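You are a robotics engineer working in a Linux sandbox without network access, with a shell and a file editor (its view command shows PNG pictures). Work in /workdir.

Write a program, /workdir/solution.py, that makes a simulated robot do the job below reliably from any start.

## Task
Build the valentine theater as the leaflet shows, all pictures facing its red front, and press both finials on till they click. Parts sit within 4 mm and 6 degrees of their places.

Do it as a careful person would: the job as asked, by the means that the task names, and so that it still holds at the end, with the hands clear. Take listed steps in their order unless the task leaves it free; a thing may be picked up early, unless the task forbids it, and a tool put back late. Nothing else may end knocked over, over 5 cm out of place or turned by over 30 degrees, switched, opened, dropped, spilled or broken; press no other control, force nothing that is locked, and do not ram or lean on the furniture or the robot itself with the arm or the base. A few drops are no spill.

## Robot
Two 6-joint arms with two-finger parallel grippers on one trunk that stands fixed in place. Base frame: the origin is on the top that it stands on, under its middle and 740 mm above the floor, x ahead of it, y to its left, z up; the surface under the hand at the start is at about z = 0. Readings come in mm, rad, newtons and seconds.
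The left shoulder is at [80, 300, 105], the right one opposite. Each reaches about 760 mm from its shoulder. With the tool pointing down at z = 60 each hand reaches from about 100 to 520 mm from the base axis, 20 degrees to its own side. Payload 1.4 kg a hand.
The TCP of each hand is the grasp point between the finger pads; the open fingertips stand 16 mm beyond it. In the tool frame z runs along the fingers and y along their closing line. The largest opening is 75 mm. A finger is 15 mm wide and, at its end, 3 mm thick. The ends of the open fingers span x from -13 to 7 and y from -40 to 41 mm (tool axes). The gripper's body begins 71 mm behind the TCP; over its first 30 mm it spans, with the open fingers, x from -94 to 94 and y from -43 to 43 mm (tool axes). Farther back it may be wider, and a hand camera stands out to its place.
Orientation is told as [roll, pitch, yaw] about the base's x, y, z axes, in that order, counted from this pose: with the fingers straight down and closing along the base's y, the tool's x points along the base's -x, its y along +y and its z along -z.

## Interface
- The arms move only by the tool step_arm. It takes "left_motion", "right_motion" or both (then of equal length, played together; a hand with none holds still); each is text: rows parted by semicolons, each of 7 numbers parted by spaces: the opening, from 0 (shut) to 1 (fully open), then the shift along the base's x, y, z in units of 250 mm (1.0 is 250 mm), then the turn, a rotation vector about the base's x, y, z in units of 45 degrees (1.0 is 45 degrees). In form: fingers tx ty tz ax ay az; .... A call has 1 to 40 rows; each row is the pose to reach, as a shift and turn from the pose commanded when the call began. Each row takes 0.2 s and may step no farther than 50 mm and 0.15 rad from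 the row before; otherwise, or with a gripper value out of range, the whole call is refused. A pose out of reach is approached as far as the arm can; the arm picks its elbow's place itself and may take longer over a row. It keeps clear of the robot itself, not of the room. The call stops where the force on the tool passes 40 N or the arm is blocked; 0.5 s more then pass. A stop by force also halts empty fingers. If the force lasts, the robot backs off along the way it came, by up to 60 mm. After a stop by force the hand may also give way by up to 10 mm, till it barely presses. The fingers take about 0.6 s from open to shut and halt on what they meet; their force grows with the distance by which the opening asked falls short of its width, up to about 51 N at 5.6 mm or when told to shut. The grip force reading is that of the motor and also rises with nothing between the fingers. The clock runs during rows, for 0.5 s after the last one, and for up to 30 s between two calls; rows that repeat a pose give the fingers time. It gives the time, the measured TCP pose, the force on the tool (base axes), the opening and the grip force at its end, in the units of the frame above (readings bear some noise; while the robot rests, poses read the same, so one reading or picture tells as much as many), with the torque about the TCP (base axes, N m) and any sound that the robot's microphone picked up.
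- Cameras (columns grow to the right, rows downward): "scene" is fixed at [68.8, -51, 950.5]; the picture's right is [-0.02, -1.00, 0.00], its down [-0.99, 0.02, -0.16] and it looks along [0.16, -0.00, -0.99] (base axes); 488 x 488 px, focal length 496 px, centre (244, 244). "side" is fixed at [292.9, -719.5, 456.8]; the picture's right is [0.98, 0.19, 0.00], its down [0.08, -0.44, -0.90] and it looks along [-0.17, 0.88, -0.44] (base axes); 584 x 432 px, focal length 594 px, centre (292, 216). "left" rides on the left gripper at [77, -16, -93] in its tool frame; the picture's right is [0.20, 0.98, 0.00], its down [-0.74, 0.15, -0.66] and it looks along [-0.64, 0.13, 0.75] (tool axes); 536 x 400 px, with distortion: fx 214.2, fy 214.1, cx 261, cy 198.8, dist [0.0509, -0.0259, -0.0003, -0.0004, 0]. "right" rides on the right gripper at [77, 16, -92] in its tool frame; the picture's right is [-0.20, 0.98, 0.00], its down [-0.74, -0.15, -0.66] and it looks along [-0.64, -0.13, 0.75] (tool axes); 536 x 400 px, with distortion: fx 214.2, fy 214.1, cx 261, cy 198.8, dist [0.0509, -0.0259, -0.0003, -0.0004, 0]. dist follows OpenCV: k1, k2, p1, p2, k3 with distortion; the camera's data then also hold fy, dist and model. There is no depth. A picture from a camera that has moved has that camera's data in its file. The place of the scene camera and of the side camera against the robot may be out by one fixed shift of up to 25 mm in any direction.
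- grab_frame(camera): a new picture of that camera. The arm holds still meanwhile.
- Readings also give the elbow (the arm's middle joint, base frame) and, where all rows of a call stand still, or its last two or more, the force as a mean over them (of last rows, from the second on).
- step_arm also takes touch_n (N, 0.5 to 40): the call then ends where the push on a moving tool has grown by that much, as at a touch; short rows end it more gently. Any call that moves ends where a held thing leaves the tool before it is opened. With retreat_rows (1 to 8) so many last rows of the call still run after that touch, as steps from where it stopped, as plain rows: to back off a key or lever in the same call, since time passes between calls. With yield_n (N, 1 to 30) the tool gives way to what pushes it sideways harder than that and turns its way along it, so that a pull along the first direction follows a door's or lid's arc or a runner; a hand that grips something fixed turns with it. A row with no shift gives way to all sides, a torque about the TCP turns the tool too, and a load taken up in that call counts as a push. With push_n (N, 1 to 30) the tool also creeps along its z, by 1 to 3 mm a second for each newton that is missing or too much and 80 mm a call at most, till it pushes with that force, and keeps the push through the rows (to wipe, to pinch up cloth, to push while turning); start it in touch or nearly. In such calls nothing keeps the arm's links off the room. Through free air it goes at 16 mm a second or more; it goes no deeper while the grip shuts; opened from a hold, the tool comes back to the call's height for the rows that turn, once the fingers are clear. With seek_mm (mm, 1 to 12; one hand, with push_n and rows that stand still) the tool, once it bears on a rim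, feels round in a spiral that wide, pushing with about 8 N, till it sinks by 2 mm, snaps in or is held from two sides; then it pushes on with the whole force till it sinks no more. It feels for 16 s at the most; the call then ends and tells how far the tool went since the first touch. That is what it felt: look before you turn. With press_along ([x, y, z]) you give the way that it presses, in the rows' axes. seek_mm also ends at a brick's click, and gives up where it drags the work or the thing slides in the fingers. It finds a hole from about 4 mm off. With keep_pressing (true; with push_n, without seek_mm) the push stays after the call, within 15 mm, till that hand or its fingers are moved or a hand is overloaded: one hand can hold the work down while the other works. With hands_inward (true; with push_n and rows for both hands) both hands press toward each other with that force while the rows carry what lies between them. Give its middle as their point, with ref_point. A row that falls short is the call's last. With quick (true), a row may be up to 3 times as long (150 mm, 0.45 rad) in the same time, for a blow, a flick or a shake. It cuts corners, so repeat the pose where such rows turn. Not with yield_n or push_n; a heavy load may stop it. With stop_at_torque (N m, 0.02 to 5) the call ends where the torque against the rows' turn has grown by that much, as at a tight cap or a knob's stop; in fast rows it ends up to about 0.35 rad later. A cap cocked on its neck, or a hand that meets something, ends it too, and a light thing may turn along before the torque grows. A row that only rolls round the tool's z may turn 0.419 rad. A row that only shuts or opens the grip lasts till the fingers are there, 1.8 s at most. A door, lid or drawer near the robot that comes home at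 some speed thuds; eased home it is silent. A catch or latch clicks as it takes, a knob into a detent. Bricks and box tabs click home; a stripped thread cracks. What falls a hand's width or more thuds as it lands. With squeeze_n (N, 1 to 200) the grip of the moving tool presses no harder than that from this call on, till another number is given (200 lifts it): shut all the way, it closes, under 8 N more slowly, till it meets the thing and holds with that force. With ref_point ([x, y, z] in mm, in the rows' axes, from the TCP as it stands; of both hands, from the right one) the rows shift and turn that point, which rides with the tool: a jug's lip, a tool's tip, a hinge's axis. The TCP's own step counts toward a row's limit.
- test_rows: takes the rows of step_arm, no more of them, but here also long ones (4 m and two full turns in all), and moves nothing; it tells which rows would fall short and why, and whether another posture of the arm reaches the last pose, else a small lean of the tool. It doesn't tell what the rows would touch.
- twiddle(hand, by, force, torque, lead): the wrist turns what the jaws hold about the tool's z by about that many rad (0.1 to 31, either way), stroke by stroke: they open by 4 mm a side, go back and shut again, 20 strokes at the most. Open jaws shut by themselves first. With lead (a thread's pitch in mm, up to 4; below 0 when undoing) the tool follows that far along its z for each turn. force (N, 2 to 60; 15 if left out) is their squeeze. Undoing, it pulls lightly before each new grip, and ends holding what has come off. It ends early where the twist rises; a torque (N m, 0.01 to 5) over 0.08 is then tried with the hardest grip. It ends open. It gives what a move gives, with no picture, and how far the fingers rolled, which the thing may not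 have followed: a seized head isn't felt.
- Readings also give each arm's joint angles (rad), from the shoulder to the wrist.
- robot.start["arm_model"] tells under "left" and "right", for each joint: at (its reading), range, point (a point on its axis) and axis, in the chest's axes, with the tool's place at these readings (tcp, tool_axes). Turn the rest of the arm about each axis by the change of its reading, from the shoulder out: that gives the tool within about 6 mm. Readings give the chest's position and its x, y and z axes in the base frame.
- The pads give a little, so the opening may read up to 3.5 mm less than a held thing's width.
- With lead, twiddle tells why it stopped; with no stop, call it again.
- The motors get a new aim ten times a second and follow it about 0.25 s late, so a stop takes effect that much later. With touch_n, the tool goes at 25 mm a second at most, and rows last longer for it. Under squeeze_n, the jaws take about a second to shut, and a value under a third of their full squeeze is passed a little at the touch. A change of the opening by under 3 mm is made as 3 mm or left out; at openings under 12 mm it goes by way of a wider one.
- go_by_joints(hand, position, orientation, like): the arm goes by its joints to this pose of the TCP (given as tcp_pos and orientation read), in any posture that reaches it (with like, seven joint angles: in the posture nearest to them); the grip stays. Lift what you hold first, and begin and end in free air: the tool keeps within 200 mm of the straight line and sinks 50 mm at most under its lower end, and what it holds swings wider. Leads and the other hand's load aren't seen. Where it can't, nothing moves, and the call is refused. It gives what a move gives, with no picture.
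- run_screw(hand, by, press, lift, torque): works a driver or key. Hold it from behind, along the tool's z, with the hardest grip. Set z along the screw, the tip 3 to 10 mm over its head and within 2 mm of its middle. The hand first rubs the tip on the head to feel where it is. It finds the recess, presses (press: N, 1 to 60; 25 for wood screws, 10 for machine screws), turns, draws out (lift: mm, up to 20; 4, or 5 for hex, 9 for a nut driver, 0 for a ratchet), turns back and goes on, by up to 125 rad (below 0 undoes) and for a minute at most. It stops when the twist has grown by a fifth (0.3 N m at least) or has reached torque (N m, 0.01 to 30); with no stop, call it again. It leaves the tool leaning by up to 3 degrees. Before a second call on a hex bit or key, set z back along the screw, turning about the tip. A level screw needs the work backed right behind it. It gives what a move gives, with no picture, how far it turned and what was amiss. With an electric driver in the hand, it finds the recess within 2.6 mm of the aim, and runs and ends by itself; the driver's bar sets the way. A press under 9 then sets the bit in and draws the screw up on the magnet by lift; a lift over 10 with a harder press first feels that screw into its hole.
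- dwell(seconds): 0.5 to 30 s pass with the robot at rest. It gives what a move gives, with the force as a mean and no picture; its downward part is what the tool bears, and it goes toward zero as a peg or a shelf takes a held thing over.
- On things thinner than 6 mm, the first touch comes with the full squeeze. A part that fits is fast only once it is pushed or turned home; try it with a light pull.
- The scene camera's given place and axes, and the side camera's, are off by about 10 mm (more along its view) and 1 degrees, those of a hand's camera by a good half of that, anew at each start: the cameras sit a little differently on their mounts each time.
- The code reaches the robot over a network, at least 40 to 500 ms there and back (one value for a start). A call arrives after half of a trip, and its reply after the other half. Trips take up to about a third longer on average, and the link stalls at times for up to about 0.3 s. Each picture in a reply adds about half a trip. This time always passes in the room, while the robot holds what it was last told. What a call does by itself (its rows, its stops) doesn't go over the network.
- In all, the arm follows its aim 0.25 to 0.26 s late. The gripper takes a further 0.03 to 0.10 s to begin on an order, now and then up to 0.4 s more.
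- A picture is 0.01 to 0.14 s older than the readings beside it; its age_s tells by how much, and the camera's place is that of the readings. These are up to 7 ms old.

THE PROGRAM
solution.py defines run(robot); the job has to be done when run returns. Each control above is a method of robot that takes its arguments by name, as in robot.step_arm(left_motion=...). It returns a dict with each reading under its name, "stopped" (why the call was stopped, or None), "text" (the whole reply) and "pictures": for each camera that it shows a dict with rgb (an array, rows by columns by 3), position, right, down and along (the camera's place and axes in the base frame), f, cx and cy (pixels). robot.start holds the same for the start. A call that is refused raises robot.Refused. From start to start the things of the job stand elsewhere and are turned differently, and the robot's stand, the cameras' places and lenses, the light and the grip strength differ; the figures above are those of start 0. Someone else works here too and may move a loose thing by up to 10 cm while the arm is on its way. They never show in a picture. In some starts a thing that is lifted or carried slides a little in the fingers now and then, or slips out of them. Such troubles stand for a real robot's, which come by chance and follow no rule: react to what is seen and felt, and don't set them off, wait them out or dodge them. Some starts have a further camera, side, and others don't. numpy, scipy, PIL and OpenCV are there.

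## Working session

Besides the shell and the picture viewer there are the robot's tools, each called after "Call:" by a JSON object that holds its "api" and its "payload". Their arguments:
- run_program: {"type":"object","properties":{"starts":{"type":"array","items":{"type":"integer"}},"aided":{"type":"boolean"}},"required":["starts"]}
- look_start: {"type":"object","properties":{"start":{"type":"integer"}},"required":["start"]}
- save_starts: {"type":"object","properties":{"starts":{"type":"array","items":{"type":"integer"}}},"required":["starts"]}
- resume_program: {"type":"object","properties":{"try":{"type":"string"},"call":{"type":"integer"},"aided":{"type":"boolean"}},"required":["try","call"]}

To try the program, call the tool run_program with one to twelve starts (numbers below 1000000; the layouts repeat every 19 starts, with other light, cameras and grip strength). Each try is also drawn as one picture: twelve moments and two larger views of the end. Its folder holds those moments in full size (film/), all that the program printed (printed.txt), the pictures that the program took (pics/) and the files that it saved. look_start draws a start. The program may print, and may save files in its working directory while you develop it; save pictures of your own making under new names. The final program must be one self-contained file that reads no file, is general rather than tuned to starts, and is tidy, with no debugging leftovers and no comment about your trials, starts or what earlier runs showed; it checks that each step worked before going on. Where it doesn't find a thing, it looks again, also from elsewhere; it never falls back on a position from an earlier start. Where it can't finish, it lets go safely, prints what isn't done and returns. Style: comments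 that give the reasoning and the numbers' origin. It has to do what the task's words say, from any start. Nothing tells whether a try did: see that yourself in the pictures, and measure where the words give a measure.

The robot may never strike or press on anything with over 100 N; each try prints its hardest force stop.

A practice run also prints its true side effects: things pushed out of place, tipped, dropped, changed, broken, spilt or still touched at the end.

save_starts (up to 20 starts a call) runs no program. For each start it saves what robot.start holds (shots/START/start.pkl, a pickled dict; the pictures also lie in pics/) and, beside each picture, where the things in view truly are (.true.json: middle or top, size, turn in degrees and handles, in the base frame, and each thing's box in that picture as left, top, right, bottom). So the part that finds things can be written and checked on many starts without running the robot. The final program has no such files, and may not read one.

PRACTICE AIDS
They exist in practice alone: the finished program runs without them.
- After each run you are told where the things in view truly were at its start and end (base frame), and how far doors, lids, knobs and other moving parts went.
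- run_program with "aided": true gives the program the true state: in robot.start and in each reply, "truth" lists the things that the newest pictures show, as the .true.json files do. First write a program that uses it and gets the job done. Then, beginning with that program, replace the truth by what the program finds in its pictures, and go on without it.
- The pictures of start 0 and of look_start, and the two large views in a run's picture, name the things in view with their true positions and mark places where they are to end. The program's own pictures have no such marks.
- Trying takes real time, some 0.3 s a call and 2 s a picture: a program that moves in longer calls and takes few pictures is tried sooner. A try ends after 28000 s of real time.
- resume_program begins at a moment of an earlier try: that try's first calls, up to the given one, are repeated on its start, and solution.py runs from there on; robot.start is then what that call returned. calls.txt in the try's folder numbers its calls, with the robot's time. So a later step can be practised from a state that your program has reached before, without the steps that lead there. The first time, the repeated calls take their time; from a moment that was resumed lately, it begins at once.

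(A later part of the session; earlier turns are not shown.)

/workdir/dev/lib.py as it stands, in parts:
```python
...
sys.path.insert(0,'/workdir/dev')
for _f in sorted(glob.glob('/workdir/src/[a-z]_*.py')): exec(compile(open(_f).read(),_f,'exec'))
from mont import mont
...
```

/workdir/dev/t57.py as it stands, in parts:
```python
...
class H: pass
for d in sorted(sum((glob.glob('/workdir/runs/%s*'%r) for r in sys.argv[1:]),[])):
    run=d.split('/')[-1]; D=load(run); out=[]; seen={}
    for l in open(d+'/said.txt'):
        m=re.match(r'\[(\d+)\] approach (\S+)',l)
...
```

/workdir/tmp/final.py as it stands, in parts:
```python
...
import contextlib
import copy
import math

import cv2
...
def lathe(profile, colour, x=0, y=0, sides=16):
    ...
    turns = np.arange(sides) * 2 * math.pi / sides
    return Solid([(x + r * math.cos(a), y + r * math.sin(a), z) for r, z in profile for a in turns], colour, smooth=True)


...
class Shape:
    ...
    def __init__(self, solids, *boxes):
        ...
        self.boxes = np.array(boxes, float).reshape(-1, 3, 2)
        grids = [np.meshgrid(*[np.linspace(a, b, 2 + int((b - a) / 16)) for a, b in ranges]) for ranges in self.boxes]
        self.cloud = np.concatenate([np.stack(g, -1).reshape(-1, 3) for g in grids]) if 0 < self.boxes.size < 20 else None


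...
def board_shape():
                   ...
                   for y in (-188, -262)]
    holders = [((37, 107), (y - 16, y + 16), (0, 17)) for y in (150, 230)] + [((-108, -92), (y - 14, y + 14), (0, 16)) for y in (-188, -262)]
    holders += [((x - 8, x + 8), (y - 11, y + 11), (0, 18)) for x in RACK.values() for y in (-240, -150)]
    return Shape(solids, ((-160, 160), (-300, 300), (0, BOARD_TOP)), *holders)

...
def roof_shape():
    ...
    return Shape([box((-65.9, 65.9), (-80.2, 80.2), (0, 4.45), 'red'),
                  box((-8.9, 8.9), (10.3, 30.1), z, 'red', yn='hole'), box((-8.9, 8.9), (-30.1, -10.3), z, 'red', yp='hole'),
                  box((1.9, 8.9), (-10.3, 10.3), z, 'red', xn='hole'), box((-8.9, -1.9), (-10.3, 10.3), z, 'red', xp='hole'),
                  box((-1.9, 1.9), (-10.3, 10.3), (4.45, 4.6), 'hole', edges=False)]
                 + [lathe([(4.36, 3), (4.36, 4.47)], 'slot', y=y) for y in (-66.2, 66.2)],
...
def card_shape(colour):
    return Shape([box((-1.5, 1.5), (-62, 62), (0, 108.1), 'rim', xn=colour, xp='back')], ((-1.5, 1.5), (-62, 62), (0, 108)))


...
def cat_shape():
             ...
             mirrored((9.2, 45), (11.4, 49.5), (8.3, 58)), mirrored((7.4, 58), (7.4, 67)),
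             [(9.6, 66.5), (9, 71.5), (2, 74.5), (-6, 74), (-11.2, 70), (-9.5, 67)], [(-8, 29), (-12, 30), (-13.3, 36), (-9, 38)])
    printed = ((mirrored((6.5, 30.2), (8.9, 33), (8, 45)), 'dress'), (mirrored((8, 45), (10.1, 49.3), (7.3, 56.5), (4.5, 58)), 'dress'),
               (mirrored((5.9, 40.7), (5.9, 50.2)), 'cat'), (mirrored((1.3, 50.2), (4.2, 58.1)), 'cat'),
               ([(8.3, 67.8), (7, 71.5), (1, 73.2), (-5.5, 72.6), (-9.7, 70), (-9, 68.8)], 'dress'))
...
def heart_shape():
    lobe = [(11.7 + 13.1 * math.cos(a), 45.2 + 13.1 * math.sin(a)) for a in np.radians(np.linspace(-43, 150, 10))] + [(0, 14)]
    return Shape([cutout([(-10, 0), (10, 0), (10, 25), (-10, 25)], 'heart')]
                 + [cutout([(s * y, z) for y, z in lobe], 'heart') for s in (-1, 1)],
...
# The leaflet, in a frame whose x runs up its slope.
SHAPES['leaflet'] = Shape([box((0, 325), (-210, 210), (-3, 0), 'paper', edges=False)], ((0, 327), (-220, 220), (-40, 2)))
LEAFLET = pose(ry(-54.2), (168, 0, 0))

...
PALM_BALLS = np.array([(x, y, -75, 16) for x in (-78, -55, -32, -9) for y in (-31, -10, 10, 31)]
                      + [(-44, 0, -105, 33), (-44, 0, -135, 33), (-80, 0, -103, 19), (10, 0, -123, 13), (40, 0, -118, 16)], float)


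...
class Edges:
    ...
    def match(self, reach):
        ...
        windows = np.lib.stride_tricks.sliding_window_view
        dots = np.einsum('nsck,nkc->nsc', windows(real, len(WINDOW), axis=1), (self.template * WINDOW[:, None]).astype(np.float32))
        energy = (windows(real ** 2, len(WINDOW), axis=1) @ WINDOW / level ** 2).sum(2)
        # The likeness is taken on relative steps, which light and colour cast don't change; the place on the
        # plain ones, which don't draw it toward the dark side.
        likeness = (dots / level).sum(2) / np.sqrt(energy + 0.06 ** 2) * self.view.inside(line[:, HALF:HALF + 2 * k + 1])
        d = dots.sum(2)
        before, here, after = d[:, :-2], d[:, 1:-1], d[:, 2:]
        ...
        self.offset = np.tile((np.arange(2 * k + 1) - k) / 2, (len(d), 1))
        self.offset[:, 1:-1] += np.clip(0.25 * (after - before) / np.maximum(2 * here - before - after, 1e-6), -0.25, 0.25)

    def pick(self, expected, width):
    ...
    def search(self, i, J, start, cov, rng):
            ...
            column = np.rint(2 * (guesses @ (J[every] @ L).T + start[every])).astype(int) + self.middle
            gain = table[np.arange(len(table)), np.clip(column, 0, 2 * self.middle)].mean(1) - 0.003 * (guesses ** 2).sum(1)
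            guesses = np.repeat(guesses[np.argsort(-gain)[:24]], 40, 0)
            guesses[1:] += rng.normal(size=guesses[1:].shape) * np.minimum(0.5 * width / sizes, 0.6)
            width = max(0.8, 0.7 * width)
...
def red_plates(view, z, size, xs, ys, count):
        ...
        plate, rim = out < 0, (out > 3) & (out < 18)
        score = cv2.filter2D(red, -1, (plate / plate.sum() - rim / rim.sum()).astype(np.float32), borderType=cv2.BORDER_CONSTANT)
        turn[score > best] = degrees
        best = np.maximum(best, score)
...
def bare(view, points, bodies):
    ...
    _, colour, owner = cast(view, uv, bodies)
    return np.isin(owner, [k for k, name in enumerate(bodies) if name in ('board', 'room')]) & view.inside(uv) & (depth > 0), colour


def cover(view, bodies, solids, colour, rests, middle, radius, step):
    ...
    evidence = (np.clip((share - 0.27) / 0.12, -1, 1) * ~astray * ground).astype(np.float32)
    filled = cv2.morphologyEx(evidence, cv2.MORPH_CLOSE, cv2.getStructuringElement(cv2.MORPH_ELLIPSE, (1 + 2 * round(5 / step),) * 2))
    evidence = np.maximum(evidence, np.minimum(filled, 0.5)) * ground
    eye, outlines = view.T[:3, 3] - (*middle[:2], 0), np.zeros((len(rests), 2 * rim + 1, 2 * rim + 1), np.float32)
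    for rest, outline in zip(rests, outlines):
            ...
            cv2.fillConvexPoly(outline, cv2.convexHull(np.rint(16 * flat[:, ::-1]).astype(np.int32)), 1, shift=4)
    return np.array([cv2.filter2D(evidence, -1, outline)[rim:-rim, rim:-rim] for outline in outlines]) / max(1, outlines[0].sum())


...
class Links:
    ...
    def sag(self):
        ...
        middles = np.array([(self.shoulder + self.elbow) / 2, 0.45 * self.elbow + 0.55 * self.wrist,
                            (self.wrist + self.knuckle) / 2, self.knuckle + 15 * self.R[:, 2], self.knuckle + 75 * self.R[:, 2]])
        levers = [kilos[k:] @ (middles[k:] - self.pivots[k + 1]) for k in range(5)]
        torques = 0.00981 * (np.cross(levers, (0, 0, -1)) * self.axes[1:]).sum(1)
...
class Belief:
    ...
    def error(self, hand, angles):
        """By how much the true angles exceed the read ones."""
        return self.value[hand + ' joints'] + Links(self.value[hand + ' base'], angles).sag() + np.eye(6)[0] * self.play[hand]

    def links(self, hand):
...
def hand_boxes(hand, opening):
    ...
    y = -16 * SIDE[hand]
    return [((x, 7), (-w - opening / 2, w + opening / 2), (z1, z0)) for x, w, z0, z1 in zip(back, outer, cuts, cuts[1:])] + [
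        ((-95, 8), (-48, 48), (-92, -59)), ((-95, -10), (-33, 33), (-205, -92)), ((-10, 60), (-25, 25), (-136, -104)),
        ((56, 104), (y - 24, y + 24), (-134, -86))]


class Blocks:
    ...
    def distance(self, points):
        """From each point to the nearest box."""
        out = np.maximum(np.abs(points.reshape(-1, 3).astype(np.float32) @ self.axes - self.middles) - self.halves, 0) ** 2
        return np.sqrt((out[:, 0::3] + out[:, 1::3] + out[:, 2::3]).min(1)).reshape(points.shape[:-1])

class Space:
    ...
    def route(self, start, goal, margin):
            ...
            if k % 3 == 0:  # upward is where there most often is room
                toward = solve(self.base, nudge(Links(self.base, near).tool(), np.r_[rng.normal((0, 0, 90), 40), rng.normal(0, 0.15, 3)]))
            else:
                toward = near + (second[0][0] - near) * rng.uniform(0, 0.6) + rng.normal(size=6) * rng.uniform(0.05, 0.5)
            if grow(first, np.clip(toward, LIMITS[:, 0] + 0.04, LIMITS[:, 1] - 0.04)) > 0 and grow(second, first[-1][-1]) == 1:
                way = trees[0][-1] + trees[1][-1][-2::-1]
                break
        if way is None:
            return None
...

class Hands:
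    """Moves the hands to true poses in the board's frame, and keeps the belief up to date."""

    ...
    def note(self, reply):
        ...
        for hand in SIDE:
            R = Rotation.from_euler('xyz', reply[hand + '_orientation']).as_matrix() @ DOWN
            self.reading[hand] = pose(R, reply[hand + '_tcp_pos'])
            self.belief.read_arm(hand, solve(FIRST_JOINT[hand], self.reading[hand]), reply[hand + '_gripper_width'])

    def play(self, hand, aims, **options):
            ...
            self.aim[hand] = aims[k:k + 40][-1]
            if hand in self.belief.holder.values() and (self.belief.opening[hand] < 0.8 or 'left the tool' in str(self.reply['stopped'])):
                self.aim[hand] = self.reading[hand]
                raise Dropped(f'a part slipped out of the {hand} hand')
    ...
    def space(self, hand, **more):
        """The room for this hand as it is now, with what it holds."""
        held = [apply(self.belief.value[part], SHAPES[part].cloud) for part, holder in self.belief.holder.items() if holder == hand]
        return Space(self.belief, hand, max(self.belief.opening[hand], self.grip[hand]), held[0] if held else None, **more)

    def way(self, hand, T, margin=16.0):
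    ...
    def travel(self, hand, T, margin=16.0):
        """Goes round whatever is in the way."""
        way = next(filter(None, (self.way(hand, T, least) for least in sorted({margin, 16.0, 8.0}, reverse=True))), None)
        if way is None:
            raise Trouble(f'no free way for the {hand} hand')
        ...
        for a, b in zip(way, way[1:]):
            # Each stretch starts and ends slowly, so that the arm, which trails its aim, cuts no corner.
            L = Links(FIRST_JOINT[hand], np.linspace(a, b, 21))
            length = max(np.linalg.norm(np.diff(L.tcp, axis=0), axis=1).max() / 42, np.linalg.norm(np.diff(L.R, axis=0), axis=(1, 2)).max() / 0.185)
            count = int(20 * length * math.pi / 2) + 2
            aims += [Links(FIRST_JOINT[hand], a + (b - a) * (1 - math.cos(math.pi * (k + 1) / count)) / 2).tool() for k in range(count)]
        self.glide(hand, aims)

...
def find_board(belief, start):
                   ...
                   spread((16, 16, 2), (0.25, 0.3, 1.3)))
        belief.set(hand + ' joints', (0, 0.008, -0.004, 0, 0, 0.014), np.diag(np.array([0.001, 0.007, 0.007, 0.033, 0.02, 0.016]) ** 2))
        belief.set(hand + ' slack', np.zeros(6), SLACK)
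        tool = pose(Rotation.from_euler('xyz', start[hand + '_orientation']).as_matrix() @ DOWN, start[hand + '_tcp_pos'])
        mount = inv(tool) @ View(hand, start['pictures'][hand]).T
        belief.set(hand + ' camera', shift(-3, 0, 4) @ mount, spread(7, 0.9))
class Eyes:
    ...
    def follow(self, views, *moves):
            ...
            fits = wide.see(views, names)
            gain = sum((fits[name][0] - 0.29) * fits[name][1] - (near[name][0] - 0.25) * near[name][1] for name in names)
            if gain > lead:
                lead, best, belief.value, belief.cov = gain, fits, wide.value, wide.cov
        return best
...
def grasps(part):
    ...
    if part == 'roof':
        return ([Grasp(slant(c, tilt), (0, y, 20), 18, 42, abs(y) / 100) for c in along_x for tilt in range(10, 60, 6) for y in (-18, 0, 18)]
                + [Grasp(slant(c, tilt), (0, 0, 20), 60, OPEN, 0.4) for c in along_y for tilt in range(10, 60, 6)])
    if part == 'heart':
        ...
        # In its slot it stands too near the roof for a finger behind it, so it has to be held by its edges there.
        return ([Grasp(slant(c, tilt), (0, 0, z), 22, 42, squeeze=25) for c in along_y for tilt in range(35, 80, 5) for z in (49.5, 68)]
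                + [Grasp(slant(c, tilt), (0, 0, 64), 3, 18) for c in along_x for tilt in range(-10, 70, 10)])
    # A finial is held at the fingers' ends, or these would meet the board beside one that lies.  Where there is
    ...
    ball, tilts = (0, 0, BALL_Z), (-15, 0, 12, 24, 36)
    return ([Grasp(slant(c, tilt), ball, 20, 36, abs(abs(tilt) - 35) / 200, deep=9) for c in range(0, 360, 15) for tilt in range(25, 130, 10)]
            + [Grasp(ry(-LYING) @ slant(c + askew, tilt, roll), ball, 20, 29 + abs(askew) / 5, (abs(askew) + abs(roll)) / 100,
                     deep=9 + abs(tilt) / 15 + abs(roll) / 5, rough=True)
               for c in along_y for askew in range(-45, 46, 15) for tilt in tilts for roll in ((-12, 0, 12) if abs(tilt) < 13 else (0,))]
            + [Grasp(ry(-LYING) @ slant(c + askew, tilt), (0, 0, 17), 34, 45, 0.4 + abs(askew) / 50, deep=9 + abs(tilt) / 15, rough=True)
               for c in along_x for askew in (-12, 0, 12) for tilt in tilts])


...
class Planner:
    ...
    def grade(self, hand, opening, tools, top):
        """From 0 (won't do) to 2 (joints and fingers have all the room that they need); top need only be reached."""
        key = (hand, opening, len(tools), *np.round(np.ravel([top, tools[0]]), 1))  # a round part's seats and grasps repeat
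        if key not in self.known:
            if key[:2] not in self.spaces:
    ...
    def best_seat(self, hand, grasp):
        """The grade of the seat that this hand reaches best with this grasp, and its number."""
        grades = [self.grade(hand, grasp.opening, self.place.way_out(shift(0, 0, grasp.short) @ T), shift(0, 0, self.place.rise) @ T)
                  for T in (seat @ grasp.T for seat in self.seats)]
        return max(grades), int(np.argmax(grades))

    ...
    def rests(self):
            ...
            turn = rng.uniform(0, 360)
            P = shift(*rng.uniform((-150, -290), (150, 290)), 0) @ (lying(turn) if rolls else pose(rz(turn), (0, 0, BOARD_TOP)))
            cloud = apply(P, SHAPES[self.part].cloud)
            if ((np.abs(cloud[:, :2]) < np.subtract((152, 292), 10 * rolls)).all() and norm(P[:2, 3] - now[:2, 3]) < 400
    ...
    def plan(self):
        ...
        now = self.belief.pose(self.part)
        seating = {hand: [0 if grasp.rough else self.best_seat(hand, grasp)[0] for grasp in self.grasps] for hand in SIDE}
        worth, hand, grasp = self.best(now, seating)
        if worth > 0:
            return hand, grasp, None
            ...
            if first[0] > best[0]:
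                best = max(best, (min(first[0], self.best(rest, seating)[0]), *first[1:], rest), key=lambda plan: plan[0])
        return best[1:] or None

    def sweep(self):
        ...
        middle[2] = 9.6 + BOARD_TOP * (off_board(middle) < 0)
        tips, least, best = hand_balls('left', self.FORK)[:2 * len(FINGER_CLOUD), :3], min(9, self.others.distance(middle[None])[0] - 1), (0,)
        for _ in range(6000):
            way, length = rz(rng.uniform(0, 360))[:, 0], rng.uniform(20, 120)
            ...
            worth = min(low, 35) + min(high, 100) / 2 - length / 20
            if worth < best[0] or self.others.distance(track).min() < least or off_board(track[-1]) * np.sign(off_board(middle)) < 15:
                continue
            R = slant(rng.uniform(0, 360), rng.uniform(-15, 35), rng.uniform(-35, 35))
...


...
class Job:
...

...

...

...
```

```bash
cd /workdir && rm -rf src_pre && cp -r src src_pre && cat > tmp/tidy.py <<'E'
def sub(p,old,new):
    p='/workdir/src/'+p+'.py'; s=open(p).read(); assert s.count(old)==1,(p,old,s.count(old)); open(p,'w').write(s.replace(old,new))
B='b_model'
sub(B,"""    return Solid([(x + r * math.cos(a), y + r * math.sin(a), z) for r, z in profile for a in turns], colour, smooth=True)
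""","""    points = [(x + r * math.cos(a), y + r * math.sin(a), z) for r, z in profile for a in turns]
    return Solid(points, colour, smooth=True)
""")
sub(B,"""        grids = [np.meshgrid(*[np.linspace(a, b, 2 + int((b - a) / 16)) for a, b in ranges]) for ranges in self.boxes]
        self.cloud = np.concatenate([np.stack(g, -1).reshape(-1, 3) for g in grids]) if 0 < self.boxes.size < 20 else None
""","""        grids = [np.meshgrid(*[np.linspace(a, b, 2 + int((b - a) / 16)) for a, b in ranges]) for ranges in self.boxes]
        self.cloud = np.concatenate([np.stack(g, -1).reshape(-1, 3) for g in grids])  # points throughout the boxes
""")
sub(B,"""    holders = [((37, 107), (y - 16, y + 16), (0, 17)) for y in (150, 230)] + [((-108, -92), (y - 14, y + 14), (0, 16)) for y in (-188, -262)]
""","""    holders = [((37, 107), (y - 16, y + 16), (0, 17)) for y in (150, 230)]
    holders += [((-108, -92), (y - 14, y + 14), (0, 16)) for y in (-188, -262)]
""")
sub(B,"""'red', yn='hole'), box((-8.9, 8.9), (-30.1""","""'red', yn='hole'),
                  box((-8.9, 8.9), (-30.1""")
sub(B,"""'red', xn='hole'), box((-8.9, -1.9)""","""'red', xn='hole'),
                  box((-8.9, -1.9)""")
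sub(B,"""xn=colour, xp='back')], ((-1.5""","""xn=colour, xp='back')],
                 ((-1.5""")
sub(B,"""(-9.5, 67)], [(-8, 29)""","""(-9.5, 67)],
             [(-8, 29)""")
sub(B,"""(8, 45)), 'dress'), (mirrored((8, 45)""","""(8, 45)), 'dress'),
               (mirrored((8, 45)""")
sub(B,"""    lobe = [(11.7 + 13.1 * math.cos(a), 45.2 + 13.1 * math.sin(a)) for a in np.radians(np.linspace(-43, 150, 10))] + [(0, 14)]
""","""    arc = np.radians(np.linspace(-43, 150, 10))
    lobe = [(11.7 + 13.1 * math.cos(a), 45.2 + 13.1 * math.sin(a)) for a in arc] + [(0, 14)]
""")
sub(B,"""'paper', edges=False)], ((0, 327)""","""'paper', edges=False)],
                          ((0, 327)""")
sub(B,"""(-80, 0, -103, 19), (10, 0, -123, 13)""","""(-80, 0, -103, 19),
                         (10, 0, -123, 13)""")
C='c_vision'
sub(C,"""        dots = np.einsum('nsck,nkc->nsc', windows(real, len(WINDOW), axis=1), (self.template * WINDOW[:, None]).astype(np.float32))
""","""        template = (self.template * WINDOW[:, None]).astype(np.float32)
        dots = np.einsum('nsck,nkc->nsc', windows(real, len(WINDOW), axis=1), template)
""")
sub(C,"""        likeness = (dots / level).sum(2) / np.sqrt(energy + 0.06 ** 2) * self.view.inside(line[:, HALF:HALF + 2 * k + 1])
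""","""        inside = self.view.inside(line[:, HALF:HALF + 2 * k + 1])
        likeness = (dots / level).sum(2) / np.sqrt(energy + 0.06 ** 2) * inside
""")
sub(C,"""        self.offset[:, 1:-1] += np.clip(0.25 * (after - before) / np.maximum(2 * here - before - after, 1e-6), -0.25, 0.25)
""","""        peak = 0.25 * (after - before) / np.maximum(2 * here - before - after, 1e-6)  # of a parabola through the three
        self.offset[:, 1:-1] += np.clip(peak, -0.25, 0.25)
""")
sub(C,"""            gain = table[np.arange(len(table)), np.clip(column, 0, 2 * self.middle)].mean(1) - 0.003 * (guesses ** 2).sum(1)
""","""            gain = table[np.arange(len(table)), np.clip(column, 0, 2 * self.middle)].mean(1)
            gain = gain - 0.003 * (guesses ** 2).sum(1)
""")
sub(C,"""        score = cv2.filter2D(red, -1, (plate / plate.sum() - rim / rim.sum()).astype(np.float32), borderType=cv2.BORDER_CONSTANT)
""","""        kernel = (plate / plate.sum() - rim / rim.sum()).astype(np.float32)
        score = cv2.filter2D(red, -1, kernel, borderType=cv2.BORDER_CONSTANT)
""")
sub(C,"""    return np.isin(owner, [k for k, name in enumerate(bodies) if name in ('board', 'room')]) & view.inside(uv) & (depth > 0), colour
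""","""    ground = [k for k, name in enumerate(bodies) if name in ('board', 'room')]
    return np.isin(owner, ground) & view.inside(uv) & (depth > 0), colour
""")
sub(C,"""    filled = cv2.morphologyEx(evidence, cv2.MORPH_CLOSE, cv2.getStructuringElement(cv2.MORPH_ELLIPSE, (1 + 2 * round(5 / step),) * 2))
    evidence = np.maximum(evidence, np.minimum(filled, 0.5)) * ground
""","""    glint = cv2.getStructuringElement(cv2.MORPH_ELLIPSE, (1 + 2 * round(5 / step),) * 2)
    evidence = np.maximum(evidence, np.minimum(cv2.morphologyEx(evidence, cv2.MORPH_CLOSE, glint), 0.5)) * ground
""")
sub(C,"""    return np.array([cv2.filter2D(evidence, -1, outline)[rim:-rim, rim:-rim] for outline in outlines]) / max(1, outlines[0].sum())
""","""    sums = [cv2.filter2D(evidence, -1, outline)[rim:-rim, rim:-rim] for outline in outlines]
    return np.array(sums) / max(1, outlines[0].sum())
""")
sub('d_arm',"""(self.wrist + self.knuckle) / 2, self.knuckle + 15""","""(self.wrist + self.knuckle) / 2,
                            self.knuckle + 15""")
sub('e_belief',"""        return self.value[hand + ' joints'] + Links(self.value[hand + ' base'], angles).sag() + np.eye(6)[0] * self.play[hand]
""","""        sag = Links(self.value[hand + ' base'], angles).sag()
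        return self.value[hand + ' joints'] + sag + np.eye(6)[0] * self.play[hand]
""")
F='f_space'
sub(F,"""    return [((x, 7), (-w - opening / 2, w + opening / 2), (z1, z0)) for x, w, z0, z1 in zip(back, outer, cuts, cuts[1:])] + [
        ((-95, 8), (-48, 48), (-92, -59)), ((-95, -10), (-33, 33), (-205, -92)), ((-10, 60), (-25, 25), (-136, -104)),
        ((56, 104), (y - 24, y + 24), (-134, -86))]
""","""    fingers = [((x, 7), (-w, w), (z1, z0)) for x, w, z0, z1 in zip(back, outer + opening / 2, cuts, cuts[1:])]
    return fingers + [((-95, 8), (-48, 48), (-92, -59)), ((-95, -10), (-33, 33), (-205, -92)),
                      ((-10, 60), (-25, 25), (-136, -104)), ((56, 104), (y - 24, y + 24), (-134, -86))]
""")
sub(F,"""        out = np.maximum(np.abs(points.reshape(-1, 3).astype(np.float32) @ self.axes - self.middles) - self.halves, 0) ** 2
""","""        local = points.reshape(-1, 3).astype(np.float32) @ self.axes - self.middles
        out = np.maximum(np.abs(local) - self.halves, 0) ** 2
""")
sub(F,"""                toward = solve(self.base, nudge(Links(self.base, near).tool(), np.r_[rng.normal((0, 0, 90), 40), rng.normal(0, 0.15, 3)]))
""","""                twist = np.r_[rng.normal((0, 0, 90), 40), rng.normal(0, 0.15, 3)]
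                toward = solve(self.base, nudge(Links(self.base, near).tool(), twist))
""")
sub(F,"""                toward = near + (second[0][0] - near) * rng.uniform(0, 0.6) + rng.normal(size=6) * rng.uniform(0.05, 0.5)
            if grow(first, np.clip(toward, LIMITS[:, 0] + 0.04, LIMITS[:, 1] - 0.04)) > 0 and grow(second, first[-1][-1]) == 1:
""","""                toward = near + (second[0][0] - near) * rng.uniform(0, 0.6)
                toward += rng.normal(size=6) * rng.uniform(0.05, 0.5)
            toward = np.clip(toward, LIMITS[:, 0] + 0.04, LIMITS[:, 1] - 0.04)
            if grow(first, toward) > 0 and grow(second, first[-1][-1]) == 1:
""")
G='g_hands'
sub(G,"""            if hand in self.belief.holder.values() and (self.belief.opening[hand] < 0.8 or 'left the tool' in str(self.reply['stopped'])):
""","""            empty = self.belief.opening[hand] < 0.8 or 'left the tool' in str(self.reply['stopped'])
            if empty and hand in self.belief.holder.values():
""")
sub(G,"""        held = [apply(self.belief.value[part], SHAPES[part].cloud) for part, holder in self.belief.holder.items() if holder == hand]
        return Space(self.belief, hand, max(self.belief.opening[hand], self.grip[hand]), held[0] if held else None, **more)
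""","""        belief = self.belief
        held = [apply(belief.value[part], SHAPES[part].cloud) for part in belief.holder if belief.holder[part] == hand]
        return Space(belief, hand, max(belief.opening[hand], self.grip[hand]), held[0] if held else None, **more)
""")
sub(G,"""        way = next(filter(None, (self.way(hand, T, least) for least in sorted({margin, 16.0, 8.0}, reverse=True))), None)
""","""        margins = sorted({margin, 16.0, 8.0}, reverse=True)
        way = next(filter(None, (self.way(hand, T, least) for least in margins)), None)
""")
sub(G,"""            # Each stretch starts and ends slowly, so that the arm, which trails its aim, cuts no corner.
""","""            # Each stretch starts and ends slowly, so that the arm, which trails its aim, cuts no corner.
            # At its fastest a row goes 42 mm or 0.13 rad (0.185 between the axes), within step_arm's limits.
""")
sub(G,"""            length = max(np.linalg.norm(np.diff(L.tcp, axis=0), axis=1).max() / 42, np.linalg.norm(np.diff(L.R, axis=0), axis=(1, 2)).max() / 0.185)
""","""            length = max(np.linalg.norm(np.diff(L.tcp, axis=0), axis=1).max() / 42,
                         np.linalg.norm(np.diff(L.R, axis=0), axis=(1, 2)).max() / 0.185)
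""")
sub(G,"""            aims += [Links(FIRST_JOINT[hand], a + (b - a) * (1 - math.cos(math.pi * (k + 1) / count)) / 2).tool() for k in range(count)]
""","""            shares = (1 - np.cos(math.pi * np.arange(1, count + 1) / count)) / 2
            aims += [Links(FIRST_JOINT[hand], a + (b - a) * share).tool() for share in shares]
""")
sub(G,"""class Hands:
""","""def tool_reading(reply, hand):
    \"\"\"The tool's pose as the motors have it, in the robot's base frame.\"\"\"
    return pose(Rotation.from_euler('xyz', reply[hand + '_orientation']).as_matrix() @ DOWN, reply[hand + '_tcp_pos'])


class Hands:
""")
sub(G,"""            R = Rotation.from_euler('xyz', reply[hand + '_orientation']).as_matrix() @ DOWN
            self.reading[hand] = pose(R, reply[hand + '_tcp_pos'])
""","""            self.reading[hand] = tool_reading(reply, hand)
""")
H='h_survey'
sub(H,"""0, 0, 0.014), np.diag(""","""0, 0, 0.014),
                   np.diag(""")
sub(H,"""        tool = pose(Rotation.from_euler('xyz', start[hand + '_orientation']).as_matrix() @ DOWN, start[hand + '_tcp_pos'])
        mount = inv(tool) @ View""","""        mount = inv(tool_reading(start, hand)) @ View""")
sub('i_eyes',"""            gain = sum((fits[name][0] - 0.29) * fits[name][1] - (near[name][0] - 0.25) * near[name][1] for name in names)
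""","""            gain = sum((fits[name][0] - 0.29) * fits[name][1] - (near[name][0] - 0.25) * near[name][1]
                       for name in names)
""")
J='j_grasps'
sub(J,"""abs(y) / 100) for c in along_x for tilt in range(10, 60, 6)""","""abs(y) / 100)
                 for c in along_x for tilt in range(10, 60, 6)""")
sub(J,"""squeeze=25) for c in along_y""","""squeeze=25)
                 for c in along_y""")
sub(J,"""    return ([Grasp(slant(c, tilt), ball, 20, 36, abs(abs(tilt) - 35) / 200, deep=9) for c in range(0, 360, 15) for tilt in range(25, 130, 10)]
            + [Grasp(ry(-LYING) @ slant(c + askew, tilt, roll), ball, 20, 29 + abs(askew) / 5, (abs(askew) + abs(roll)) / 100,
                     deep=9 + abs(tilt) / 15 + abs(roll) / 5, rough=True)
               for c in along_y for askew in range(-45, 46, 15) for tilt in tilts for roll in ((-12, 0, 12) if abs(tilt) < 13 else (0,))]
            + [Grasp(ry(-LYING) @ slant(c + askew, tilt), (0, 0, 17), 34, 45, 0.4 + abs(askew) / 50, deep=9 + abs(tilt) / 15, rough=True)
               for c in along_x for askew in (-12, 0, 12) for tilt in tilts])
""","""    square = [Grasp(slant(c, tilt), ball, 20, 36, abs(abs(tilt) - 35) / 200, deep=9)
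              for c in range(0, 360, 15) for tilt in range(25, 130, 10)]
    oblique = [Grasp(ry(-LYING) @ slant(c + askew, tilt, roll), ball, 20, 29 + abs(askew) / 5,
                     (abs(askew) + abs(roll)) / 100, deep=9 + abs(tilt) / 15 + abs(roll) / 5, rough=True)
               for c in along_y for askew in range(-45, 46, 15) for tilt in tilts
               for roll in ((-12, 0, 12) if abs(tilt) < 13 else (0,))]
    endwise = [Grasp(ry(-LYING) @ slant(c + askew, tilt), (0, 0, 17), 34, 45,
                     0.4 + abs(askew) / 50, deep=9 + abs(tilt) / 15, rough=True)
               for c in along_x for askew in (-12, 0, 12) for tilt in tilts]
    return square + oblique + endwise
""")
sub(J,"""        key = (hand, opening, len(tools), *np.round(np.ravel([top, tools[0]]), 1))  # a round part's seats and grasps repeat
""","""        key = (hand, opening, len(tools), *np.round(np.ravel([top, tools[0]]), 1))  # poses repeat on a round part
""")
sub(J,"""        grades = [self.grade(hand, grasp.opening, self.place.way_out(shift(0, 0, grasp.short) @ T), shift(0, 0, self.place.rise) @ T)
""","""        grades = [self.grade(hand, grasp.opening, self.place.way_out(shift(0, 0, grasp.short) @ T),
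                             shift(0, 0, self.place.rise) @ T)
""")
sub(J,"""            P = shift(*rng.uniform((-150, -290), (150, 290)), 0) @ (lying(turn) if rolls else pose(rz(turn), (0, 0, BOARD_TOP)))
""","""            P = lying(turn) if rolls else pose(rz(turn), (0, 0, BOARD_TOP))
            P = shift(*rng.uniform((-150, -290), (150, 290)), 0) @ P
""")
sub(J,"""for grasp in self.grasps] for hand in SIDE}
        worth""","""for grasp in self.grasps]
                   for hand in SIDE}
        worth""")
sub(J,"""                best = max(best, (min(first[0], self.best(rest, seating)[0]), *first[1:], rest), key=lambda plan: plan[0])
""","""                worth = min(first[0], self.best(rest, seating)[0])
                best = (worth, *first[1:], rest) if worth > best[0] else best
""")
sub(J,"""        tips, least, best = hand_balls('left', self.FORK)[:2 * len(FINGER_CLOUD), :3], min(9, self.others.distance(middle[None])[0] - 1), (0,)
""","""        tips = hand_balls('left', self.FORK)[:2 * len(FINGER_CLOUD), :3]
        least, best = min(9, self.others.distance(middle[None])[0] - 1), (0,)
""")
sub(J,"""            if worth < best[0] or self.others.distance(track).min() < least or off_board(track[-1]) * np.sign(off_board(middle)) < 15:
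""","""            at_edge = off_board(track[-1]) * np.sign(off_board(middle)) < 15
            if worth < best[0] or at_edge or self.others.distance(track).min() < least:
""")
sub(J,"""            tools = from_above(shift(*(behind - 5) * way) @ T) + [shift(*(behind * way + point - middle)) @ T for point in track[1:]]
""","""            tools = from_above(shift(*(behind - 5) * way) @ T)
            tools += [shift(*(behind * way + point - middle)) @ T for point in track[1:]]
""")
K='k_job'
sub(K,"""        return Place(lambda: [at('roof') @ pose(rz(180 * (at('roof')[0, :3] @ at('stage')[0, :3] < 0)), (0, 0, 4.5))], ['roof'], 15.5)
""","""        turn = 180 * (at('roof')[0, :3] @ at('stage')[0, :3] < 0)
        return Place(lambda: [at('roof') @ pose(rz(turn), (0, 0, 4.5))], ['roof'], 15.5)
""")
sub(K,"""    wall = 'wall_b' if part == 'finial_a' else 'wall_a'
    return Place(lambda: [pose(rz(a), apply(at(wall), (0, PEG_Y - WALL_Y, ROOF_TOP - SLOT_FLOOR))) for a in range(0, 360, 15)], [wall], 13.5)
""","""    wall, peg = 'wall_b' if part == 'finial_a' else 'wall_a', (0, PEG_Y - WALL_Y, ROOF_TOP - SLOT_FLOOR)
    return Place(lambda: [pose(rz(a), apply(at(wall), peg)) for a in range(0, 360, 15)], [wall], 13.5)
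""")
sub(K,"""            T = Links(belief.value[hand + ' base'], stands[np.minimum(self.hands.space(hand).clearance(stands), 40).argmax()]).tool()
""","""            room = np.minimum(self.hands.space(hand).clearance(stands), 40)
            T = Links(belief.value[hand + ' base'], stands[room.argmax()]).tool()
""")
sub(K,"""            poses = [shift(*-middle, 0) @ T for T in (*[grounded(part, shift(*middle, 0) @ rest) for rest in rests], *more)]
""","""            poses = [grounded(part, shift(*middle, 0) @ rest) for rest in rests] + list(more)
            poses = [shift(*-middle, 0) @ T for T in poses]
""")
sub(K,"""            return scores, grounded(part, shift(*middle + step * size * (np.array(cell) - len(scores[0]) // 2), 0) @ poses[k])
""","""            x, y = middle + step * size * (np.array(cell) - len(scores[0]) // 2)
            return scores, grounded(part, shift(x, y, 0) @ poses[k])
""")
sub(K,"""        scores, T = scan(apply(scan(self.last_seen[part], radius, np.clip(radius / 70, 1.5, 2.2))[1], marks).mean(0)[:2], 18, 0.8)
""","""        _, roughly = scan(self.last_seen[part], radius, np.clip(radius / 70, 1.5, 2.2))
        scores, T = scan(apply(roughly, marks).mean(0)[:2], 18, 0.8)
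""")
sub(K,"""            moves = [([part], LEANT)] + [([part], LEANT / 4, pose(rz(heading(T)) @ ry(lean), T[:3, 3])) for lean in (-LEAN, 0, LEAN)]
""","""            poses = [pose(rz(heading(T)) @ ry(lean), T[:3, 3]) for lean in (-LEAN, 0, LEAN)]
            moves = [([part], LEANT)] + [([part], LEANT / 4, P) for P in poses]
""")
sub(K,"""+ ball * spread(0, 1) + grasp.rough""","""+ ball * spread(0, 1)
                      + grasp.rough""")
sub(K,"""        return [([part], SLID)] + [([part], doubt, self.belief.sunk(part, self.taken, mm))
                                   for mm in range(0, 25 if part.startswith('wall') else 9, 8) if not part.startswith('finial')]
""","""        depths = () if part.startswith('finial') else (0, 8, 16, 24) if part.startswith('wall') else (0, 8)
        return [([part], SLID)] + [([part], doubt, self.belief.sunk(part, self.taken, mm)) for mm in depths]
""")
sub(K,"""            own = trial.rows(part)
            return np.concatenate([(own - carry(trial.pose(part)[:3, 3] - trial.pose(anchor)[:3, 3]) @ trial.rows(anchor))
                                   * np.c_[[1, 1, 0.5, 25, 25, 50 * (not part.startswith('finial'))]] for anchor in place.anchors])
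""","""            own, foot = trial.rows(part), trial.pose(part)[:3, 3]
            levers = np.c_[[1, 1, 0.5, 25, 25, 50 * (not part.startswith('finial'))]]
            return np.concatenate([(own - carry(foot - trial.pose(anchor)[:3, 3]) @ trial.rows(anchor)) * levers
                                   for anchor in place.anchors])
""")
sub(K,"""        below = [(T, ranges) for T in (tool, place.way_out(tool)[-1], shift(0, 0, place.rise / 2 - grasp.short) @ tool) for ranges in hand_boxes(hand, grasp.opening)]
""","""        stations = tool, place.way_out(tool)[-1], shift(0, 0, place.rise / 2 - grasp.short) @ tool
        below = [(T, ranges) for T in stations for ranges in hand_boxes(hand, grasp.opening)]
""")
sub(K,"""            met = hands.lift(hand) > (limit if height > 2.2 else 3) or belief.pose(part)[2, 3] - goal[2, 3] > 0.8 * limit
""","""            behind = belief.pose(part)[2, 3] - goal[2, 3]
            met = hands.lift(hand) > (limit if height > 2.2 else 3) or behind > 0.8 * limit
""")
sub(K,"""            hands.slide(hand, nudge(start, twist * np.r_[[min(1, 3 * k / count)] * 2, k / count, [min(1, 3 * k / count)] * 3]) @ inv(belief.value[part]))
""","""            shares = np.minimum(1, np.array((3, 3, 1, 3, 3, 3)) * k / count)  # lined up after a third of the way
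            hands.slide(hand, nudge(start, twist * shares) @ inv(belief.value[part]))
""")
sub(K,"""            heights = [*np.arange(now - 4, 25, -9), *np.arange(min(now - 2, 22), 4.5, -3), *np.arange(min(now - 1, 4), -1.5 if short else -7, -1.5)]
            height, _ = self.feel(part, hand, seat, [shift(0, 0, z) @ seat for z in heights or [0]], 4.5 + allowed / 1.5, 0.4)
            hands.play(hand, hands.line(hand, [shift(0, 0, height) @ seat @ inv(belief.value[part])]))  # takes the push off
""","""            heights = [*np.arange(now - 4, 25, -9), *np.arange(min(now - 2, 22), 4.5, -3),
                       *np.arange(min(now - 1, 4), -1.5 if short else -7, -1.5)]
            goals = [shift(0, 0, z) @ seat for z in heights or [0]]
            height, _ = self.feel(part, hand, seat, goals, 4.5 + allowed / 1.5, 0.4)
            eased = shift(0, 0, height) @ seat @ inv(belief.value[part])  # takes the push off
            hands.play(hand, hands.line(hand, [eased]))
""")
sub(K,"""        hands.play(hand, hands.line(hand, [shift(0, 0, 0.5 - clicked * (tool[2, 3] - (seat @ inv(belief.value[part]))[2, 3])) @ tool], 4))
""","""        gone = clicked * (tool[2, 3] - (seat @ inv(belief.value[part]))[2, 3])
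        hands.play(hand, hands.line(hand, [shift(0, 0, 0.5 - gone) @ tool], 4))  # takes the push off
""")
sub(K,"""lambda trial: trial.rows(part)[:3], lowest=top[2] + 100)
            fit = self.eyes.follow(self.eyes.look(*SIDE), ([part], RELEASED), (self.built + [part] * (not resting), PUSHED))[part]
""","""lambda trial: trial.rows(part)[:3],
                                lowest=top[2] + 100)
            theater = self.built + [part] * (not resting)
            fit = self.eyes.follow(self.eyes.look(*SIDE), ([part], RELEASED), (theater, PUSHED))[part]
""")
sub(K,"""        places = [P for P in (*seat.poses()[:2], *source.poses()) if norm""","""        places = [P for P in (*seat.poses()[:2], *source.poses())
                  if norm""")
sub(K,"""        fit = self.eyes.follow(views, ([part], FALLEN), *[([part], RELEASED, P) for P in places], (self.built, PUSHED))[part]
""","""        moves = ([part], FALLEN), *[([part], RELEASED, P) for P in places], (self.built, PUSHED)
        fit = self.eyes.follow(views, *moves)[part]
""")
sub(K,"""        if fit[0] < 0.35:
            belief.forget(part)
        elif not part.startswith('finial') and min(norm(gap(belief.pose(part), P) * (1, 1, 1, 40, 40, 40)) for P in seat.poses()) < 2.5:
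""","""        off = min(norm(gap(belief.pose(part), P) * (1, 1, 1, 40, 40, 40)) for P in seat.poses())
        if fit[0] < 0.35:
            belief.forget(part)
        elif off < 2.5 and not part.startswith('finial'):
""")
E
python3 tmp/tidy.py && grep -n "cloud" src/*.py | grep -v "part\]" | cut -c1-140; python3 dev/final.py tmp/final.py; awk 'length>120 {print FNR": "$0}' tmp/final.py; python3 - <<'E'
exec(open('/workdir/dev/lib.py').read())
print({k:len(v.cloud) for k,v in SHAPES.items()})
E
```

```text
src/b_model.py:56:        self.cloud = np.concatenate([np.stack(g, -1).reshape(-1, 3) for g in grids])  # points throughout the boxes
src/b_model.py:177:def finger_cloud():
src/b_model.py:187:FINGER_CLOUD = finger_cloud()
src/j_grasps.py:142:            if ((np.abs(cloud[:, :2]) < np.subtract((152, 292), 10 * rolls)).all() and norm(P[:2, 3] - now[:2, 3]) < 400
src/j_grasps.py:143:                    and self.others.distance(cloud).min() > 14 + 10 * rolls):
src/j_grasps.py:187:            behind = (cloud @ way).min() - (ends[ends[:, 2] < ends[:, 2].min() + 18] @ way).max()
src/k_job.py:260:        up = next((up for up in range(2, 150, 4) if space.blocks.distance(cloud + (0, 0, up)).min() > 10), 26)
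src/k_job.py:455:                top = np.r_[cloud.mean(0)[:2], cloud[:, 2].max()]
undefined set()
never read {'run', '__init__', '_'}
attributes never read set()
2005 lines, longest 120 over 130: 0
{'board': 2184, 'stage': 432, 'wall_a': 174, 'wall_b': 174, 'roof': 285, 'finial_a': 35, 'finial_b': 35, 'cat': 36, 'heart': 58, 'blue': 144, 'yellow': 144, 'green': 144, 'pink': 144, 'curtain': 144, 'room': 101456, 'leaflet': 2552}
```

```bash
cd /workdir && python3 - <<'E'
def sub(p,old,new):
    p='/workdir/src/'+p+'.py'; s=open(p).read(); assert s.count(old)==1,(p,old,s.count(old)); open(p,'w').write(s.replace(old,new))
sub('b_model',"""        grids = [np.meshgrid(*[np.linspace(a, b, 2 + int((b - a) / 16)) for a, b in ranges]) for ranges in self.boxes]
        self.cloud = np.concatenate([np.stack(g, -1).reshape(-1, 3) for g in grids])  # points throughout the boxes
""","""
    @functools.cached_property
    def cloud(self):
        \"\"\"Points throughout the boxes, at most 16 mm apart.\"\"\"
        grids = [np.meshgrid(*[np.linspace(a, b, 2 + int((b - a) / 16)) for a, b in ranges]) for ranges in self.boxes]
        return np.concatenate([np.stack(g, -1).reshape(-1, 3) for g in grids])
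""")
sub('a_geom',"import copy\n","import copy\nimport functools\n")
E
export OMP_NUM_THREADS=1 OPENBLAS_NUM_THREADS=1; cat dev/dry.py | head -40; timeout 300 python3 dev/t53.py 017_start59 017_start62 019_start70; ls dev/t5*.py; head -30 dev/t50.py dev/t52.py dev/t39.py dev/t38.py | cut -c1-200
```

```text
exec(open('/workdir/dev/lib.py').read())
def setup(k):
    st=pickle.load(open(f'/workdir/shots/{k}/start.pkl','rb'))
    J=Job(Dummy(st)); b=J.belief; J.origin=find_board(b,st); TB=truth_board(k)
    for h in SIDE: b.value[h+' base']=inv(TB)@FIRST_JOINT[h]@pose(rot((0,-0.02,0)),(0,0,-1.6))
    v=View('scene camera',st['pictures']['scene']); v.T=b.pose(v.name)
    for name,(colour,rests,middle,marks) in LOOSE.items():
        T,s=locate([v],b.bodies,SHAPES[name].solids,colour,rests,middle,170,3 if name=='roof' else 2); b.set(name,T,spread(1,1))
    return J
def say(*a): pass
def desc(g):
    z=g.T[:3,2]; return "hd%d t%d at%s s%d"%(round(math.atan2(-g.T[0,1],g.T[1,1])/DEG),round(math.acos(-z[2])/DEG),tuple(int(v) for v in g.spot),g.short)
def dry(J,parts=STEPS,verbose=True):
    b=J.belief; ok=True
    for part in parts:
        out=['  ',part,'lying' if b.pose(part)[2,2]<0.5 else '']; low=2
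        if part in LOOSE: out+=[b.pose(part)[:2,3].round()]
        for stage in range(3):
          t=time.time(); place=seat_of(b,part); P=Planner(b,part,place)
          try:
            h,g,rest=P.plan(); gr=P.reach(h,g,b.pose(part)); low=min(low,gr)
            out+=[h,desc(g),'pick %.2f'%gr]
            if rest is None: gr=P.best_seat(h,g)[0]; low=min(low,gr); out+=['seat %.2f'%gr]; break
            low=0; out+=['rest %.2f'%P.reach(h,g,rest),rest[:2,3].round(),round(heading(rest)),'%.1fs ->'%(time.time()-t)]; b.value[part]=rest
          except TypeError as e: out+=['FAIL',e]; low=0; ok=False; break
        if verbose or low<1.5: print(*out,'%.1fs'%(time.time()-t),flush=True)
        b.value[part]=place.poses()[0]
    return ok
if __name__=='__main__':
  for k in map(int,sys.argv[1:]):
    J=setup(k); print('start',k); dry(J,verbose=bool(os.environ.get('V')))
017_start59 wall_a l hd0 t40 y0 z98 s0 (2.67, 429) R 5s | wall_a l hd180 t10 y0 z98 s0 2.69 0s | wall_b l hd0 t50 y0 z98 s0 3.35 0s | blue r hd90 t46 y-26 z98 s0 2.41 0s | yellow r hd90 t49 y-13 z92 s0 2.57 0s | green r hd90 t49 y-13 z92 s0 2.57 0s | pink r hd90 t67 y0 z86 s28 2.4 0s | curtain r hd90 t55 y0 z98 s0 2.54 0s
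017_start62 wall_a l hd0 t40 y0 z98 s0 (3.4, 3) R 0s | wall_a r hd180 t40 y0 z98 s0 3.4 0s | wall_b l hd0 t40 y0 z98 s0 3.4 0s | blue r hd90 t52 y-39 z86 s28 1.65 0s | yellow r hd90 t55 y-13 z98 s14 2.34 0s | green r hd90 t55 y0 z98 s14 2.5 0s | pink r hd90 t49 y0 z86 s28 2.33 0s | curtain r hd90 t49 y0 z92 s0 2.74 1s
019_start70 wall_a l hd0 t50 y0 z98 s0 (3.35, 2) R 0s | wall_a r hd180 t30 y0 z98 s0 3.35 0s | wall_b l hd0 t40 y0 z98 s0 3.4 0s | blue r hd90 t46 y26 z92 s0 2.97 1s | yellow r hd90 t46 y0 z92 s0 2.7 1s | green r hd90 t43 y0 z98 s0 2.72 1s | pink r hd90 t43 y0 z98 s0 2.87 1s | curtain r hd90 t43 y0 z98 s0 2.92 1s
dev/t5.py
dev/t50.py
dev/t51.py
dev/t52.py
dev/t53.py
dev/t54.py
dev/t55.py
dev/t56.py
dev/t57.py
==> dev/t50.py <==
exec(open('/workdir/dev/lib.py').read())
def things(tr): return tr['things'] if isinstance(tr,dict) else tr
for run in sys.argv[1:]:
    D=load(run)
    t={x['name']:x for x in things(D['start']['truth'])}
    B=inv(pose(rz(t['theater board']['yaw']+90),t['theater board']['centre'][:2]+[0]))
    out=[];last=-99
    for n,(name,kw,r) in enumerate([(0,0,D['start'])]+D['log']):
        tr=things(r.get('truth') or [])
        c=[(x['name'][:1],round(float(apply(B,x['centre'])[0])),x['tilt']) for x in tr if 'scenery' in x['name'] and abs(apply(B,x['centre'])[1]+195)<5 and abs(apply(B,x['centre'])[2]-60)<2]
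        if len(c)>=2 and 'time' in r and r['time']-last>90: last=r['time']; out.append('%.0f: '%r['time']+' '.join('%s%d/%d'%x for x in sorted(c)))
    print(run,' | '.join(out))

==> dev/t52.py <==
exec(open('/workdir/dev/lib.py').read())
run,n=sys.argv[1],int(sys.argv[2])
D=load(run); print([ (k,v[0]) for k,v in D['marks'].items()][:30])
job=job_at(D,n); b=job.belief
part,hand=list(b.holder.items())[0]; place=seat_of(b,part); w=OTHER[hand]
def rows(trial):
    own = trial.rows(part)
    return np.concatenate([(own - carry(trial.pose(part)[:3, 3] - trial.pose(anchor)[:3, 3]) @ trial.rows(anchor)) * np.c_[[1, 1, 0.5, 25, 25, 50]] for anchor in place.anchors])
moves=[([part], SLID), (place.anchors, PUSHED)]
def per(T):
    return [math.sqrt(job.eyes.doubt_after(w,T,moves,lambda t:rows(t)[k:k+1])) for k in range(6)]
def cam(T): return (T@b.value[w+' camera'])[:3,3]
print('chosen',cam(b.tool(w)),np.round(per(b.tool(w)),2))
mouth = place.poses()[0][:3, 3] + (0, 0, place.depth + 5)
tool=place.poses()[0]@inv(b.value[part])
below = [(T, ranges) for T in (tool, place.way_out(tool)[-1], shift(0, 0, place.rise / 2) @ tool) for ranges in hand_boxes(hand, 15)]
t=time.time(); P=job.eyes.vantages(w,mouth,range(120,330,25),22,40,below); print(len(P),time.time()-t)
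t=time.time(); S=sorted([(job.eyes.doubt_after(w,T,moves,rows),i) for i,T in enumerate(P)]); print(time.time()-t)
for s,i in S[:14]: print(i,round(s,2),cam(P[i]),np.round(per(P[i]),2))

==> dev/t39.py <==
exec(open('/workdir/dev/lib.py').read())
def desc(g):
    z=g.T[:3,2]; return 'hd%d t%d at%s'%(round(math.atan2(-g.T[0,1],g.T[1,1])/DEG),round(math.acos(-z[2])/DEG),tuple(g.spot))
for run in sys.argv[1:]:
    D=load(run); n=min(k for k,v in D['marks'].items() if v[0]=='wall_a'); J=job_at(D,n); b=J.belief
    t=time.time(); P=Planner(b,'wall_a',seat_of(b,'wall_a')); h,g,r=P.plan()
    print(run,h,desc(g),None if r is None else (r[:2,3].round(),round(heading(r))),P.note,'%.1fs'%(time.time()-t),flush=True)

==> dev/t38.py <==
exec(open('/workdir/dev/lib.py').read())
ims=[]
for run,n in (('015_start33',556),('015_start33',559),('015_start37',504),('015_start27',495)):
    D=load(run); s=[s for s in D['states'] if s['n']==n][0]; b,vs=state(D,s); v=vs[0]
    im=overlay(b,v,s=3,crop=(apply(b.pose('finial_a'),(0,0,17)),70)); ims.append(im)
mont(ims,4)
```

```bash
cd /workdir && cat > dev/t58.py <<'E'
# plans of the loose parts now, against what the run chose
exec(open('/workdir/dev/lib.py').read())
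import re
def desc(g):
    z=g.T[:3,2]; return 'hd%d t%d'%(round(math.atan2(-g.T[0,1],g.T[1,1])/DEG),round(math.acos(-z[2])/DEG))
for d in sorted(sum((glob.glob('/workdir/runs/%s*'%r) for r in sys.argv[1:]),[])):
    run=d.split('/')[-1]; D=load(run); out=[]
    said={int(l[1:l.index(']')]):l.split() for l in open(d+'/said.txt') if ' PLAN ' in l}
    for n,(label,_) in D['marks'].items():
        if label in ('roof','finial_a','finial_b','cat','heart') and n in said and said[n][2]==label:
            job=job_at(D,n); P=Planner(job.belief,label,seat_of(job.belief,label)); p=P.plan()
            new='%s %s'%(p[0],desc(p[1])) if p else None; old=' '.join(said[n][3:6])
            if new!=old: out.append('%s: %s %s <- %s %s'%(label,new,P.note,old,' '.join(said[n][-2:])))
    print(run,' | '.join(out),flush=True)
E
export OMP_NUM_THREADS=1 OPENBLAS_NUM_THREADS=1; (timeout 550 python3 dev/t58.py 017 > tmp/p1.txt 2>&1 &); timeout 550 python3 dev/t58.py 019 > tmp/p2.txt 2>&1; sleep 15; cat tmp/p1.txt tmp/p2.txt
```

```text
017_start39 
017_start48 
017_start55 
017_start56 
017_start57 
019_start55 
019_start61 
019_start65 
019_start66 
019_start67 
019_start68 
019_start69 
019_start70 
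019_start71 
019_start72 
019_start73 
019_start74 
```

```bash
cd /workdir; cat tmp/p1.txt; ps aux | grep t58 | head -3; python3 dev/build.py dev/harness.py dev/full.py && grep -n "^CHECKPOINT\|^STEPS = " solution.py | cut -c1-120; rm -rf src_020 && cp -r src src_020
```

```text
017_start39 
017_start48 
017_start55 
017_start56 
017_start57 
017_start58 
017_start59 
017_start60 
017_start61 
017_start62 
017_start63 
017_start64 
agent     9147  0.0  0.0   4320  2632 ?        S    17:40   0:00 grep t58
1475:STEPS = ('wall_a', 'wall_b', *CARDS, 'roof', 'finial_a', 'finial_b', 'cat', 'heart')  # as in the leaflet
2091:CHECKPOINT = None
```

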